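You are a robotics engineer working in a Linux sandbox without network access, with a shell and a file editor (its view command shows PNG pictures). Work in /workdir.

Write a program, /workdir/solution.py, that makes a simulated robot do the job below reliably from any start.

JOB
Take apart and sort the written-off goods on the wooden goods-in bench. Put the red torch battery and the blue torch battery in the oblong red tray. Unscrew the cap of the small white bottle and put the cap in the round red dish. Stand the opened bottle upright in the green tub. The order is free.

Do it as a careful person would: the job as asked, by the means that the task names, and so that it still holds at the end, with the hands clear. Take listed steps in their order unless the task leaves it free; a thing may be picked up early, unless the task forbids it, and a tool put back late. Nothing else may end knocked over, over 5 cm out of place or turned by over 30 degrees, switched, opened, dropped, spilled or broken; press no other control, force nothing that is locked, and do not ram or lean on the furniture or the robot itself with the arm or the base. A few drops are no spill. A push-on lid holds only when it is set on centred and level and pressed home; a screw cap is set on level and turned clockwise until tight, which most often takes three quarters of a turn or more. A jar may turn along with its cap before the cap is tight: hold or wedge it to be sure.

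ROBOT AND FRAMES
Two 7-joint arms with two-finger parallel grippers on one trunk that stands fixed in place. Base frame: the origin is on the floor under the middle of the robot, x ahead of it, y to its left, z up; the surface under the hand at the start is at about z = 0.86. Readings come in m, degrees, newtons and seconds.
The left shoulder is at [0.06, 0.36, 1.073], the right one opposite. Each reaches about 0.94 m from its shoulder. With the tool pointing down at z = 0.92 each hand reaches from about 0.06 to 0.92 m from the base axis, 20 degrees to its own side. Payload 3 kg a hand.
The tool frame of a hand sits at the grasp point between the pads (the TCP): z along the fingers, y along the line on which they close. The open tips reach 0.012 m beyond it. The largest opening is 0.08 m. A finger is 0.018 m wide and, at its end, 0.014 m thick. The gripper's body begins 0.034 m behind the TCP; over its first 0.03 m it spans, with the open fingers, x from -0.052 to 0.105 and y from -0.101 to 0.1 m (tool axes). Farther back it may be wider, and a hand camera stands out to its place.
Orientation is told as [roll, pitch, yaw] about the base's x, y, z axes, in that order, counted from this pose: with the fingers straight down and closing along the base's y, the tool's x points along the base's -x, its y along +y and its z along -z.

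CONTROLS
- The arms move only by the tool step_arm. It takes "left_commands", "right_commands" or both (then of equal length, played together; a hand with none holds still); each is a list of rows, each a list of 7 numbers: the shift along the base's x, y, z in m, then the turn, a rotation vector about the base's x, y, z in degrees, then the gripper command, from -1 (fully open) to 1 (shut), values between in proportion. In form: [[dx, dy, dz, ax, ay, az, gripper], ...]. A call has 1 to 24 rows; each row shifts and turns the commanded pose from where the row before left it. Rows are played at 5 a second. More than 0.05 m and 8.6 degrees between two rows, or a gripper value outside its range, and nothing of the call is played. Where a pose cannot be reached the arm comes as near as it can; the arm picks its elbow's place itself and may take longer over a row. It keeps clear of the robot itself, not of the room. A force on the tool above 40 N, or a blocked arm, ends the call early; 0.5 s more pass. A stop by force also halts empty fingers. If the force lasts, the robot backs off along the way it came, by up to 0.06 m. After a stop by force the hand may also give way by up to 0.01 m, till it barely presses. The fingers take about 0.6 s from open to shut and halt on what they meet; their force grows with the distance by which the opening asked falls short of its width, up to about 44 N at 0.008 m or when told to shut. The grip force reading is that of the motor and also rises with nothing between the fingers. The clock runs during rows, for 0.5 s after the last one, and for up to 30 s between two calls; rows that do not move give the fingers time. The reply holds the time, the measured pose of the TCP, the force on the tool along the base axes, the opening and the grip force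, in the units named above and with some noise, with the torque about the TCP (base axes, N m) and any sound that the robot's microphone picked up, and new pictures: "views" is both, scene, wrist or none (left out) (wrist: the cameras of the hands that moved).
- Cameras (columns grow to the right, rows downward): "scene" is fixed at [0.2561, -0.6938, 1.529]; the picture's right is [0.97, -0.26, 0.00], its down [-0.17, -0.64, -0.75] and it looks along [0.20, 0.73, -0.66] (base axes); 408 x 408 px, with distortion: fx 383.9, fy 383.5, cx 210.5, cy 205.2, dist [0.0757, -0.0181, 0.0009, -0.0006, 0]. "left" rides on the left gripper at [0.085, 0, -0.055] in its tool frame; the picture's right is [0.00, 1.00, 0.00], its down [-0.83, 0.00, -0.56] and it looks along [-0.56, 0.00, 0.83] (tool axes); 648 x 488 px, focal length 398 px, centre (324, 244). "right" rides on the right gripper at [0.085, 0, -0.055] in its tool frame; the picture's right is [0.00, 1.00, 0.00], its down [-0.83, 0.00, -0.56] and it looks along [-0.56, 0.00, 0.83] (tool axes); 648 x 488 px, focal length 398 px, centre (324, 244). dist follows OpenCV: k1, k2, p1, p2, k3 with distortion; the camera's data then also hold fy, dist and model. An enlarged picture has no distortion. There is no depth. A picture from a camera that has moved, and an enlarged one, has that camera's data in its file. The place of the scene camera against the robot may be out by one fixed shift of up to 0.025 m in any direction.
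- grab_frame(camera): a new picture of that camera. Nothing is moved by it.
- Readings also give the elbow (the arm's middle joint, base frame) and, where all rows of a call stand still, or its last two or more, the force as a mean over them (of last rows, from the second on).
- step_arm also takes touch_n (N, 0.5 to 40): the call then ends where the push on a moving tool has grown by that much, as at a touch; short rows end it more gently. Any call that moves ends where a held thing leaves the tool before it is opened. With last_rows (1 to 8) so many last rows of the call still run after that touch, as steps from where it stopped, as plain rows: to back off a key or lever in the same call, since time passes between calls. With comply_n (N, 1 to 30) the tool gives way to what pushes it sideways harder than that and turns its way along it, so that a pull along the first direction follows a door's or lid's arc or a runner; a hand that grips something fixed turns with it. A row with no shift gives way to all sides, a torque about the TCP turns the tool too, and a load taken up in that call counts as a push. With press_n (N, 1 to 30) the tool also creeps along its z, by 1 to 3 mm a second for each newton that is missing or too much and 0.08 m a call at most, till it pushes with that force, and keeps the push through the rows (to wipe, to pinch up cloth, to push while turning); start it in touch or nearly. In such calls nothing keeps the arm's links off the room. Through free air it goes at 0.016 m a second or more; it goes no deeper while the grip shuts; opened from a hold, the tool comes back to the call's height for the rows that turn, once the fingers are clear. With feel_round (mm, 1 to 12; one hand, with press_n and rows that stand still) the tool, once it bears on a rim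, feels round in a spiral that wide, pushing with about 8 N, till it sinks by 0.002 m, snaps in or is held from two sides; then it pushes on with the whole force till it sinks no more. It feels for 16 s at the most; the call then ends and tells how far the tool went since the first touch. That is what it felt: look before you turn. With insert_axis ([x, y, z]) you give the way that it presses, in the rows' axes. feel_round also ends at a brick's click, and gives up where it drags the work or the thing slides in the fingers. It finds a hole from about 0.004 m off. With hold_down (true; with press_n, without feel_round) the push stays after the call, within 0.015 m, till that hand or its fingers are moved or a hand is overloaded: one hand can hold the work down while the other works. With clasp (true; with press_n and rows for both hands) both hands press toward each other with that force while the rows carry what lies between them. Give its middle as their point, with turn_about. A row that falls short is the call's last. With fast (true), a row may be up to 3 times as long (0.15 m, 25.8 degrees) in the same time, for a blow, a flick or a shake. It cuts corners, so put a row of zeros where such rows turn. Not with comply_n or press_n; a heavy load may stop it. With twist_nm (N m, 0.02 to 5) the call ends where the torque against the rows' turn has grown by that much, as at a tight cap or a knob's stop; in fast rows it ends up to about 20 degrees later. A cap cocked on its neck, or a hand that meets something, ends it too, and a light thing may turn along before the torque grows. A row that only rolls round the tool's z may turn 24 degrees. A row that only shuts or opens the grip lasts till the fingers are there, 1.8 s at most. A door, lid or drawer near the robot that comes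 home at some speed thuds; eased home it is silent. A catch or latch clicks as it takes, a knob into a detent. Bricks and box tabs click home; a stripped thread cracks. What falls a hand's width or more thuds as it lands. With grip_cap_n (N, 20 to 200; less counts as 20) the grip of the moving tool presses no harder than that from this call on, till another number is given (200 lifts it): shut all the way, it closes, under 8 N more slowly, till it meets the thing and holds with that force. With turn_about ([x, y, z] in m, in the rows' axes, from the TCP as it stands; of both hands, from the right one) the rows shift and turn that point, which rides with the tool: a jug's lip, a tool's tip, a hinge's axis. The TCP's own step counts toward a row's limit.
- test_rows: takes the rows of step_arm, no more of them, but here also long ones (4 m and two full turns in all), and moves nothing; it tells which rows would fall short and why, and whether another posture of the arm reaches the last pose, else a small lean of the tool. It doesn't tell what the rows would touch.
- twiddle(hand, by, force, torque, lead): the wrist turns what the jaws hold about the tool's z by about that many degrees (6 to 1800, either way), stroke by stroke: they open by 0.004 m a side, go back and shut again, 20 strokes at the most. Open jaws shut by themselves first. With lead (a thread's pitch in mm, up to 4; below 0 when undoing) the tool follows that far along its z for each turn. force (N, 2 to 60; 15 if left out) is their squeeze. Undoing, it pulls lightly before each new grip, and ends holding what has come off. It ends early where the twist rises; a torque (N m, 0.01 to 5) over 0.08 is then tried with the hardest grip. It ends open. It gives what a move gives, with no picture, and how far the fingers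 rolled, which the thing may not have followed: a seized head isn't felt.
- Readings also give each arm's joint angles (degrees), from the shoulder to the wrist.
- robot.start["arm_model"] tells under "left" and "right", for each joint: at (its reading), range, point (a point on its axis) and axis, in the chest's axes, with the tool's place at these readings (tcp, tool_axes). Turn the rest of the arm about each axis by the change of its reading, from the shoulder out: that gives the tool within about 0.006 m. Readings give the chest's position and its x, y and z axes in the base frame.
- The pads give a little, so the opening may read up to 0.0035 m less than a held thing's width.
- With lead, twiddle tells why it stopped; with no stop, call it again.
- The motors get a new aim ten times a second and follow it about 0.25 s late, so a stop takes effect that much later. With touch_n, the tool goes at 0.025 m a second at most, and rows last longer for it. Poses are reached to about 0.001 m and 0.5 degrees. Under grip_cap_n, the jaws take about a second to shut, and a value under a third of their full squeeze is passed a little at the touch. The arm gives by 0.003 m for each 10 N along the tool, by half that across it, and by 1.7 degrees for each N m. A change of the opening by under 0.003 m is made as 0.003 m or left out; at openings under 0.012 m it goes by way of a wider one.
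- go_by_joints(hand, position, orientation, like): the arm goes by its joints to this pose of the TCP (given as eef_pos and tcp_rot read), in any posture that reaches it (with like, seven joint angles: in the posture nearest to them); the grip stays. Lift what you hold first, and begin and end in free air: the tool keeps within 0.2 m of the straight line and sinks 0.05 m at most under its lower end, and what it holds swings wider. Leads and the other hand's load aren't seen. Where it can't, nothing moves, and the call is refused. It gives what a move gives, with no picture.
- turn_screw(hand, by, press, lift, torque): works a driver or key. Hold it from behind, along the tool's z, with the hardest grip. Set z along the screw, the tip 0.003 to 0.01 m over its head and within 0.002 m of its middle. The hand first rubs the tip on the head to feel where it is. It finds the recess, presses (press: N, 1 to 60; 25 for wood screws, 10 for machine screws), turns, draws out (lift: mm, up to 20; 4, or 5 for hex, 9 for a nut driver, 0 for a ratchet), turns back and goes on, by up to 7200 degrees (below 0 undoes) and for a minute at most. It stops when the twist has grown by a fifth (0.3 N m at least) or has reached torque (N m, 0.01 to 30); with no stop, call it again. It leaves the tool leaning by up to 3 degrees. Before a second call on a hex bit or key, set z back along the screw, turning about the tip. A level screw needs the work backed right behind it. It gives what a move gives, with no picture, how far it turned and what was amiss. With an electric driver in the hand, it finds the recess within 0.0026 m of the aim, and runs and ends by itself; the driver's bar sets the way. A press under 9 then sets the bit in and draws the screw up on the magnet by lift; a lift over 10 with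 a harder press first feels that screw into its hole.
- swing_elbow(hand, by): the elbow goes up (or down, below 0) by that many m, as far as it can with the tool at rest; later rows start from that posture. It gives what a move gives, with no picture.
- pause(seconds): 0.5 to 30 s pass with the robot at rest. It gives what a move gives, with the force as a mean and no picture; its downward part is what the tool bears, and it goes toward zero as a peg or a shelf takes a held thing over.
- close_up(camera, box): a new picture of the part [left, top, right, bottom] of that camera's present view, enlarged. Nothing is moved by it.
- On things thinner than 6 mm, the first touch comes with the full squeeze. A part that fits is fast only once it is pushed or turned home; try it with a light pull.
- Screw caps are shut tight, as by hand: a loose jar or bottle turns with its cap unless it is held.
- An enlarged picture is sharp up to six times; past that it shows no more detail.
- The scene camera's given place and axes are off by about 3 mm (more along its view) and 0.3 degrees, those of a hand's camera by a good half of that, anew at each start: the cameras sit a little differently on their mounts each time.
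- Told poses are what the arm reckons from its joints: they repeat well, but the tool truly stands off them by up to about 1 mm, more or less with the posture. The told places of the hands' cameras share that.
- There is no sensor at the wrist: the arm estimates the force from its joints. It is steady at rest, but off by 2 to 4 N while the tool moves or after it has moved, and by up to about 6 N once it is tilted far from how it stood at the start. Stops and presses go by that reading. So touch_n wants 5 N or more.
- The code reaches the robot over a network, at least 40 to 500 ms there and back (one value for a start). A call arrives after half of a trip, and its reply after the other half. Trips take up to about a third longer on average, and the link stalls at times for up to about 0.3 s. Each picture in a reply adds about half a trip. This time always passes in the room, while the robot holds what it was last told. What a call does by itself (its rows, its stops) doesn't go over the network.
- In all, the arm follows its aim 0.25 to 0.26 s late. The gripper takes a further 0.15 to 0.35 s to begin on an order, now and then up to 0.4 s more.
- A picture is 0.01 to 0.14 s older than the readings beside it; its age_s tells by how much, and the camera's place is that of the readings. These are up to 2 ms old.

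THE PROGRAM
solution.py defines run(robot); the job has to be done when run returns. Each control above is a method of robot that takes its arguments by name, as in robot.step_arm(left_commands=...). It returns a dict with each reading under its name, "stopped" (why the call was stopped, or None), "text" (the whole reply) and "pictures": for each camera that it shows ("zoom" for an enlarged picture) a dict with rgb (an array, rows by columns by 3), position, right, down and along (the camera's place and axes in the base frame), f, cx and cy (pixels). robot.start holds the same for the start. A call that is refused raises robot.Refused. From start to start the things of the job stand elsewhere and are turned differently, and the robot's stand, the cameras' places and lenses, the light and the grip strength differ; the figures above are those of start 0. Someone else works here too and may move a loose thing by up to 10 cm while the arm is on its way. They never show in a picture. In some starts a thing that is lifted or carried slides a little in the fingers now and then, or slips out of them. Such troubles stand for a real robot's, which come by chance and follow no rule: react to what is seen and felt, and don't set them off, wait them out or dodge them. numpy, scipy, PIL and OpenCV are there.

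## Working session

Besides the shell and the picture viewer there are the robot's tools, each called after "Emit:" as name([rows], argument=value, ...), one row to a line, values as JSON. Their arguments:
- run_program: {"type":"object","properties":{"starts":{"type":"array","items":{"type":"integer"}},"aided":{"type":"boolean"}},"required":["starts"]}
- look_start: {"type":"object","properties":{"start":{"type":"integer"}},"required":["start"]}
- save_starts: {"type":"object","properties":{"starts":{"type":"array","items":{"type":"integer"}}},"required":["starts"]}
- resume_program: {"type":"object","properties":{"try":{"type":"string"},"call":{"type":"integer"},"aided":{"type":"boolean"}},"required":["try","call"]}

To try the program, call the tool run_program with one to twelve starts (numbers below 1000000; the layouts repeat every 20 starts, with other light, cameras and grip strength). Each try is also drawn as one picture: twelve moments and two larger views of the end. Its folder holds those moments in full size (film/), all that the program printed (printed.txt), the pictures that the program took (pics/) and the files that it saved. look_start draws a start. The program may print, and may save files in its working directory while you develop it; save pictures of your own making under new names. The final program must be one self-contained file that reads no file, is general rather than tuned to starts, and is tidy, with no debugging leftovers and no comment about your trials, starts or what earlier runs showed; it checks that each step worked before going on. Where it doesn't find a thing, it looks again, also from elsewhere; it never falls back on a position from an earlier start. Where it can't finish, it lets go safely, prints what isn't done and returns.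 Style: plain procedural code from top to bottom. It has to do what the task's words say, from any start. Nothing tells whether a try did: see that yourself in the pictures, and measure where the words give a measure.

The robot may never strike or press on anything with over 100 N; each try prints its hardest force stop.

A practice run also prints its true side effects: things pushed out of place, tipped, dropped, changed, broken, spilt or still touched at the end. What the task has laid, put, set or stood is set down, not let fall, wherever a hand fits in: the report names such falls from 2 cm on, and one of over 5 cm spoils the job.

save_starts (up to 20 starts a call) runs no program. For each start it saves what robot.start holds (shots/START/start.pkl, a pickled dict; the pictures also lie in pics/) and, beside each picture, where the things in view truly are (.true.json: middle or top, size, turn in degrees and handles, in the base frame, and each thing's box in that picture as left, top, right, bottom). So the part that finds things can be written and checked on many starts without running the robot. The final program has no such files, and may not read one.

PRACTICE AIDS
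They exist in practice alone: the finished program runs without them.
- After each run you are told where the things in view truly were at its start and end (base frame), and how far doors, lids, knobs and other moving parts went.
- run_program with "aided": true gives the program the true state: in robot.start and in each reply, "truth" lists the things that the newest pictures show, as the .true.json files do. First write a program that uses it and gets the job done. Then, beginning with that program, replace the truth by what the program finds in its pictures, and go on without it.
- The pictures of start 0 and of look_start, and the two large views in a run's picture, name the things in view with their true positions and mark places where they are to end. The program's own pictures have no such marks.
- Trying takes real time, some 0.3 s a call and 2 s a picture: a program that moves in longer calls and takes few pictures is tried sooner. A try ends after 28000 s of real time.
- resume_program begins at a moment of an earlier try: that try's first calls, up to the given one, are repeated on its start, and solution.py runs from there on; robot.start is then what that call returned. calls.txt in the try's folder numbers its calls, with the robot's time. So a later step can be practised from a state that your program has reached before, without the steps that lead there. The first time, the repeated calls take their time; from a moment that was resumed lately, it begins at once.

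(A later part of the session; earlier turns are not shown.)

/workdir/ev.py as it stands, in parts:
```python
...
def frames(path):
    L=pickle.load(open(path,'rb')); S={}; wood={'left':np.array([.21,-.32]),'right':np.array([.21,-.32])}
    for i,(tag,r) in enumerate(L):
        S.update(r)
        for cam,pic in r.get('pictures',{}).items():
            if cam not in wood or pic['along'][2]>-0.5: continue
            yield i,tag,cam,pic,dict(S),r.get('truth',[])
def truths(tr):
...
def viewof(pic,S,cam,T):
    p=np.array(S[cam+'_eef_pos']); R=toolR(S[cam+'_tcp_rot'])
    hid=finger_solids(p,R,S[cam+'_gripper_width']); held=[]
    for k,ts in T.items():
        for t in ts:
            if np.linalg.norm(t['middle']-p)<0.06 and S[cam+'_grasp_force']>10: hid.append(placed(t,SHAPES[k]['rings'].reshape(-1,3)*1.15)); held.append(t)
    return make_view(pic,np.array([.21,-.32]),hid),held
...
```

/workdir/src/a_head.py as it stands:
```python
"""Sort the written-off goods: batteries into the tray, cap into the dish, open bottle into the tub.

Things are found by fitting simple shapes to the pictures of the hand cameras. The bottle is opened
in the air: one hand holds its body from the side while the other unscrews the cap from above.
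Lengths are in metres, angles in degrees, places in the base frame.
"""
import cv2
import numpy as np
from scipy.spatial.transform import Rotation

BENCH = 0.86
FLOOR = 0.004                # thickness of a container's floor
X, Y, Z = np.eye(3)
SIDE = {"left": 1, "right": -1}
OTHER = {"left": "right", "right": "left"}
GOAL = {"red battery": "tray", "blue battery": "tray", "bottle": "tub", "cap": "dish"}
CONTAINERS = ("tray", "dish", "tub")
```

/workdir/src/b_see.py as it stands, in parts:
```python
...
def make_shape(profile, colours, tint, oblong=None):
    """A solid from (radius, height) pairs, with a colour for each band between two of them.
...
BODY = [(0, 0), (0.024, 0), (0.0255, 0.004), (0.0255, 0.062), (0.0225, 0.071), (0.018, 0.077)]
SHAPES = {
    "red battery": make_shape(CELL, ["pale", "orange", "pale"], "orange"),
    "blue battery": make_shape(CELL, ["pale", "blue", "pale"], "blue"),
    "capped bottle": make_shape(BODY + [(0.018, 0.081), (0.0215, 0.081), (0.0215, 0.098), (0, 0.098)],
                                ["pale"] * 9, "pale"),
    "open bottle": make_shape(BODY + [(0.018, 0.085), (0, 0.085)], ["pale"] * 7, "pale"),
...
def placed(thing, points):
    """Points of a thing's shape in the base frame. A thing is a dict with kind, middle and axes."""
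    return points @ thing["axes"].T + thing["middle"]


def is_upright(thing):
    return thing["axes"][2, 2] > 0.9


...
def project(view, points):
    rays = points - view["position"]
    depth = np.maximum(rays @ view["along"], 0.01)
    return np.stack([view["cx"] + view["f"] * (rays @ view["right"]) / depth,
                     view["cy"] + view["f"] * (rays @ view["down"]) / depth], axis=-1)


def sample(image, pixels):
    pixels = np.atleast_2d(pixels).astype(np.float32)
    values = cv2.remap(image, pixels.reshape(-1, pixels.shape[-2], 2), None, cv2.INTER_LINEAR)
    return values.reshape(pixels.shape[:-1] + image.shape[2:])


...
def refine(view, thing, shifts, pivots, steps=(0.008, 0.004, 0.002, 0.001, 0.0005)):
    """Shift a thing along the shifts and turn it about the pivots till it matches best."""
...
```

View /workdir/v/m.png

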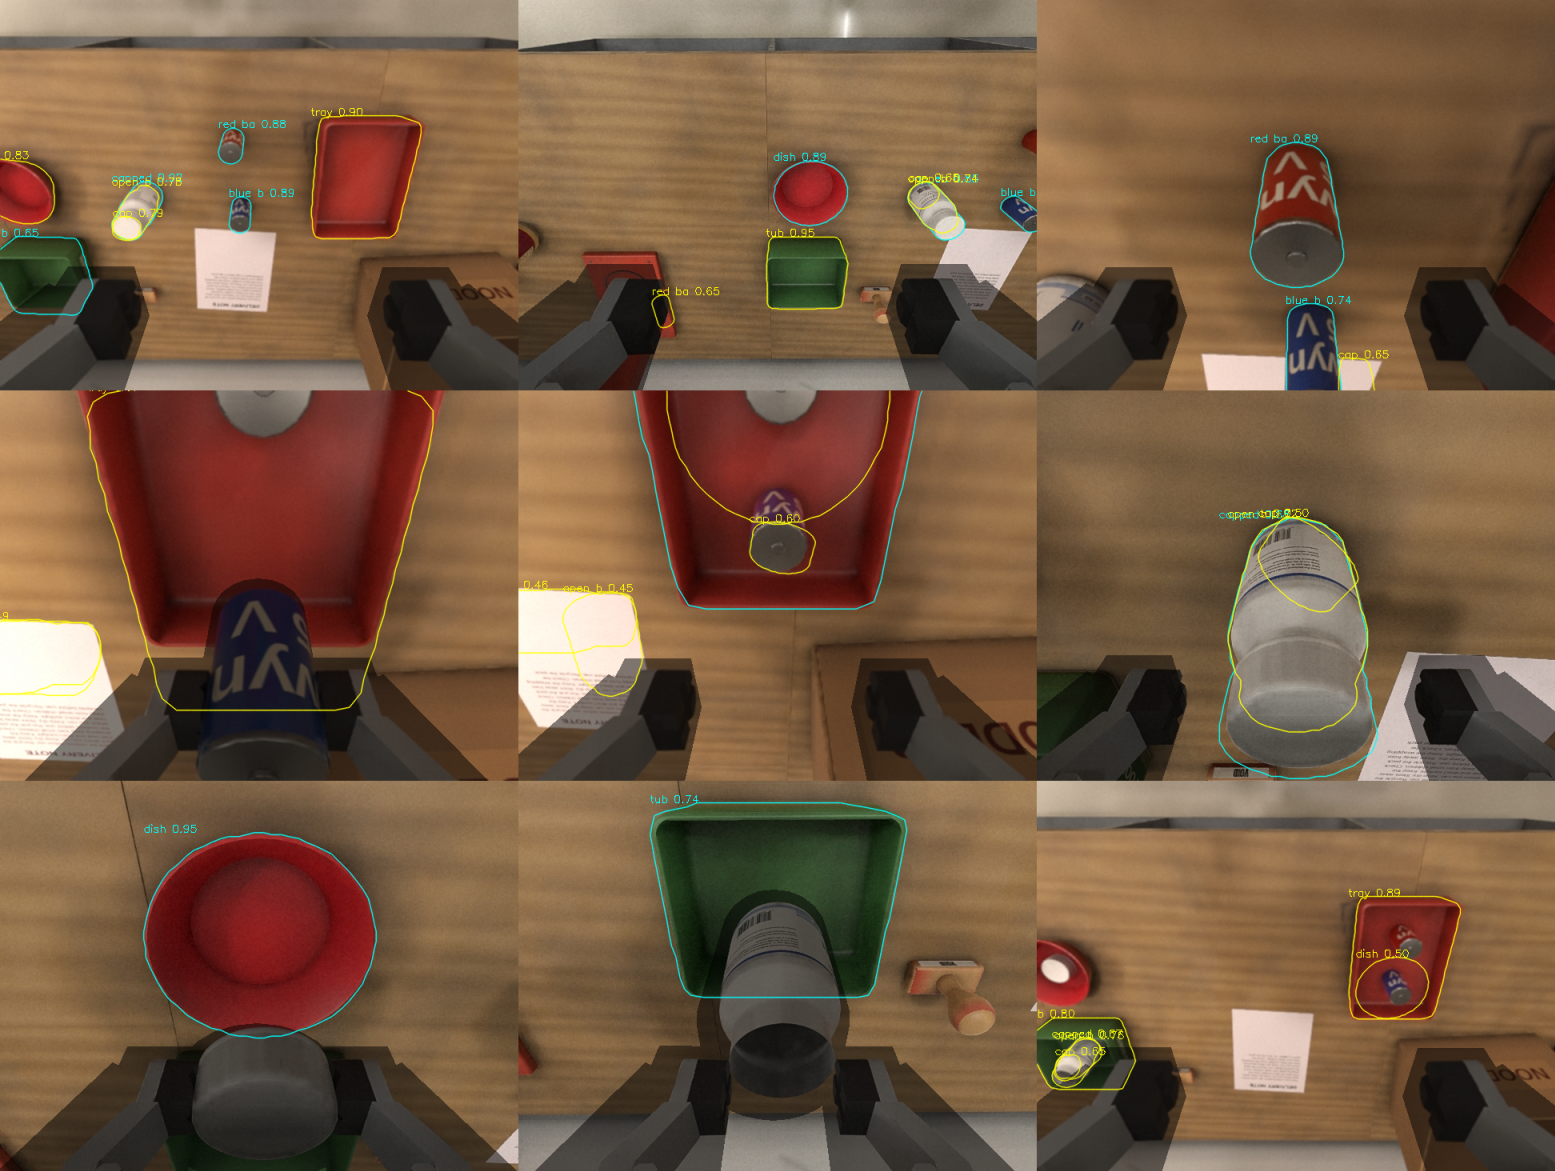

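```bash
cd /workdir; cat > tune.py <<'E'
exec(open('ev.py').read().split("if __name__")[0])
from scipy.optimize import minimize
D={}
for s in (1,2,3,4,6,12):
    for i,tag,cam,pic,S,tr in frames(f'runs/004_start{s}/log.pkl'):
        T=truths(tr); view=None
        for k,ts in T.items():
            for t in ts:
                if not is_upright(t): continue
                px=project(pic,t['middle']); d=(t['middle']-pic['position'])@pic['along']
                if d>0.25 or not(60<px[0]<590 and 40<px[1]<420): continue
                if view is None: view,held=viewof(pic,S,cam,T); view.pop('rgb')
                v=view
                if any(t is h for h in held): continue
                f=refine(v,t,[X,Y],[])
                if f['score']>0.55 and len(D.get(k,[]))<36 and np.random.rand()<0.7: D.setdefault(k,[]).append((v,t,f,tag,s))
for k,x in D.items():
    e=np.array([f['middle']-t['middle'] for v,t,f,tag,s in x])*1000
    print(k,len(x),'err mean',e.mean(0).round(1)[:2],'std',e.std(0).round(1)[:2],'score',np.mean([f['score'] for v,t,f,tag,s in x]).round(2))
P={'blue battery':(lambda p:make_shape([(0,0),(p[0],0),(p[0],p[1]),(0,p[1])],['pale','blue','pale'],'blue'),[.0164,.059]),
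'capped bottle':(lambda p:make_shape([(0,0),(p[0],0),(p[1],.004),(p[1],p[2]),(.0225,p[3]),(.018,.077),(.018,.081),(p[4],.081),(p[4],p[5]),(0,p[5])],['pale']*9,'pale'),[.024,.0255,.062,.071,.0215,.098]),
'open bottle':(lambda p:make_shape(BODY+[(p[0],p[1]),(0,p[1])],['pale']*7,'pale'),[.018,.085]),
'cap':(lambda p:make_shape([(0,0),(p[0],0),(p[0],p[1]),(0,p[1])],['pale']*3,'pale'),[.0215,.017]),
'dish':(lambda p:make_shape([(0,0),(.038,0),(p[0],p[1]),(0,p[1])],['red']*3,'red'),[.058,.036]),
'tray':(lambda p:make_shape([(0,0),(p[0],0),(p[1],.045),(0,.045)],['red']*3,'red',p[2]*10),[.094,.099,.07]),
'tub':(lambda p:make_shape([(0,0),(p[0],0),(p[1],.06),(0,.06)],['green']*3,'green',p[2]*10),[.066,.069,.089])}
for k,(mk,p) in P.items():
    h0=SHAPES[k]['height']; x=D[k][::2]
    def cost(p):
        SHAPES[k]=mk(p); dz=Z*(SHAPES[k]['height']-h0)/2
        fs=[refine(v,dict(f,middle=f['middle']+dz),[X,Y],[],(0.001,0.0005)) for v,t,f,tag,s in x]
        return np.mean([f['score'] for f in fs]),np.mean([f['middle']-a[1]['middle'] for f,a in zip(fs,x)],0)
    p=np.array(p); b,e=cost(p)
    for st in (.002,.001,.0005):
        for rep in range(2):
          for i in range(len(p)):
            for sg in (1,-1):
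                q=p.copy(); q[i]+=sg*st; c,e2=cost(q)
                if c>b: b,p,e=c,q,e2
    print(k,p.round(4),round(b,3),(e*1000).round(1))
E
time python3 tune.py; python3 - <<'E'
import os; os.chdir('/workdir')
exec(open('ev.py').read().split("if __name__")[0])
ims=[]
for s in (1,4,12):
  F=list(frames(f'runs/004_start{s}/log.pkl'))
  for tag,k in (('clear',0),('clear',1),('survey',3)):
    i,tag,cam,pic,S,tr=[f for f in F if f[1]==tag][k]; T=truths(tr); view,held=viewof(pic,S,cam,T)
    ch=view['light'][...,[0,2]]-view['light'][...,[1]]-view['wood']
    for t in T['red battery']:
        sh=SHAPES[t['kind']]; sp=placed(t,sh['spots']); fa=(((view['position']-sp)*sh['facets']).sum(1)>0); px=project(view,sp)
        c=sample(ch.astype(np.float32),px); ok=fa&(sample(view['open'],px)>0)
        m=ok&(sh['colours']=='orange'); m2=ok&(sh['colours']=='pale')
        if m.sum()>10: 
            r=.85*c[:,0]+.52*c[:,1]; b=.85*c[:,1]-.52*c[:,0]
            print(s,tag,k,'side redness',np.percentile(r[m],[15,50,85]).round(2),'blueness',np.percentile(b[m],[15,50,85]).round(2),'top',np.median(r[m2]).round(2),np.median(b[m2]).round(2))
E
```

```text
red battery 18 err mean [-0.2 -0.7] std [1.8 1.1] score 0.84
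tray 15 err mean [0.5 0.4] std [5.2 1.5] score 0.72
blue battery 17 err mean [-0.4 -0.7] std [2.9 1.1] score 0.84
capped bottle 23 err mean [-1.  -0.6] std [1.8 1.3] score 0.86
open bottle 24 err mean [ 1.5 -1. ] std [1.5 1.8] score 0.74
cap 2 err mean [-1.3 -0.3] std [0.8 1.3] score 0.69
dish 7 err mean [-1.9  0.4] std [1.7 1.2] score 0.85
tub 11 err mean [-1.   0.2] std [2.3 2.4] score 0.79
blue battery [0.0164 0.058 ] 0.835 [ 0.6 -0.3 -0.5]
capped bottle [0.0235 0.0265 0.062  0.0705 0.0215 0.098 ] 0.894 [-0.5 -0.6  0. ]
open bottle [0.02   0.0835] 0.755 [ 1.3 -1.2 -0.8]
cap [0.0205 0.0105] 0.922 [ 5.   1.  -3.2]
dish [0.058 0.039] 0.896 [-3.5  0.1  1.5]
tray [0.098  0.0965 0.07  ] 0.763 [2.1 0.3 0. ]
tub [0.0665 0.067  0.091 ] 0.751 [ 2.3 -0.1  0. ]
1 clear 0 side redness [0.22 0.63 0.99] blueness [-0.54 -0.18  0.11] top -0.02 0.3
1 clear 0 side redness [0.01 0.08 0.13] blueness [0.27 0.38 0.88] top -0.03 0.31
1 clear 1 side redness [0.17 0.6  0.8 ] blueness [0.18 0.38 0.64] top -0.03 0.32
1 survey 3 side redness [0.04 0.54 0.71] blueness [-0.23 -0.11  0.35] top -0.01 0.34
1 survey 3 side redness [0.28 0.52 0.65] blueness [0.06 0.36 0.48] top -0.01 0.32
4 clear 0 side redness [0.35 0.69 1.02] blueness [-0.54 -0.23  0.03] top -0.02 0.31
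4 clear 0 side redness [0.03 0.1  0.14] blueness [0.28 0.67 0.93] top -0.05 0.3
4 clear 1 side redness [0.38 0.64 0.75] blueness [0.14 0.39 0.62] top -0.03 0.32
4 survey 3 side redness [0.43 0.63 0.91] blueness [-0.42 -0.14  0.01] top -0.02 0.35
4 survey 3 side redness [0.36 0.55 0.76] blueness [0.18 0.37 0.57] top -0.02 0.33
12 clear 0 side redness [0.37 0.65 0.98] blueness [-0.51 -0.23  0.05] top -0.02 0.3
12 clear 0 side redness [0.03 0.09 0.14] blueness [0.3  0.57 0.92] top -0.04 0.3
12 clear 1 side redness [0.26 0.52 0.76] blueness [0.27 0.34 0.51] top -0.02 0.32
12 survey 3 side redness [0.33 0.74 1.03] blueness [-0.54 -0.22  0.07] top -0.01 0.33
12 survey 3 side redness [0.25 0.41 0.8 ] blueness [0.3  0.48 0.77] top -0.01 0.31
real	0m20.736s
user	0m19.264s
sys	0m1.608s
```

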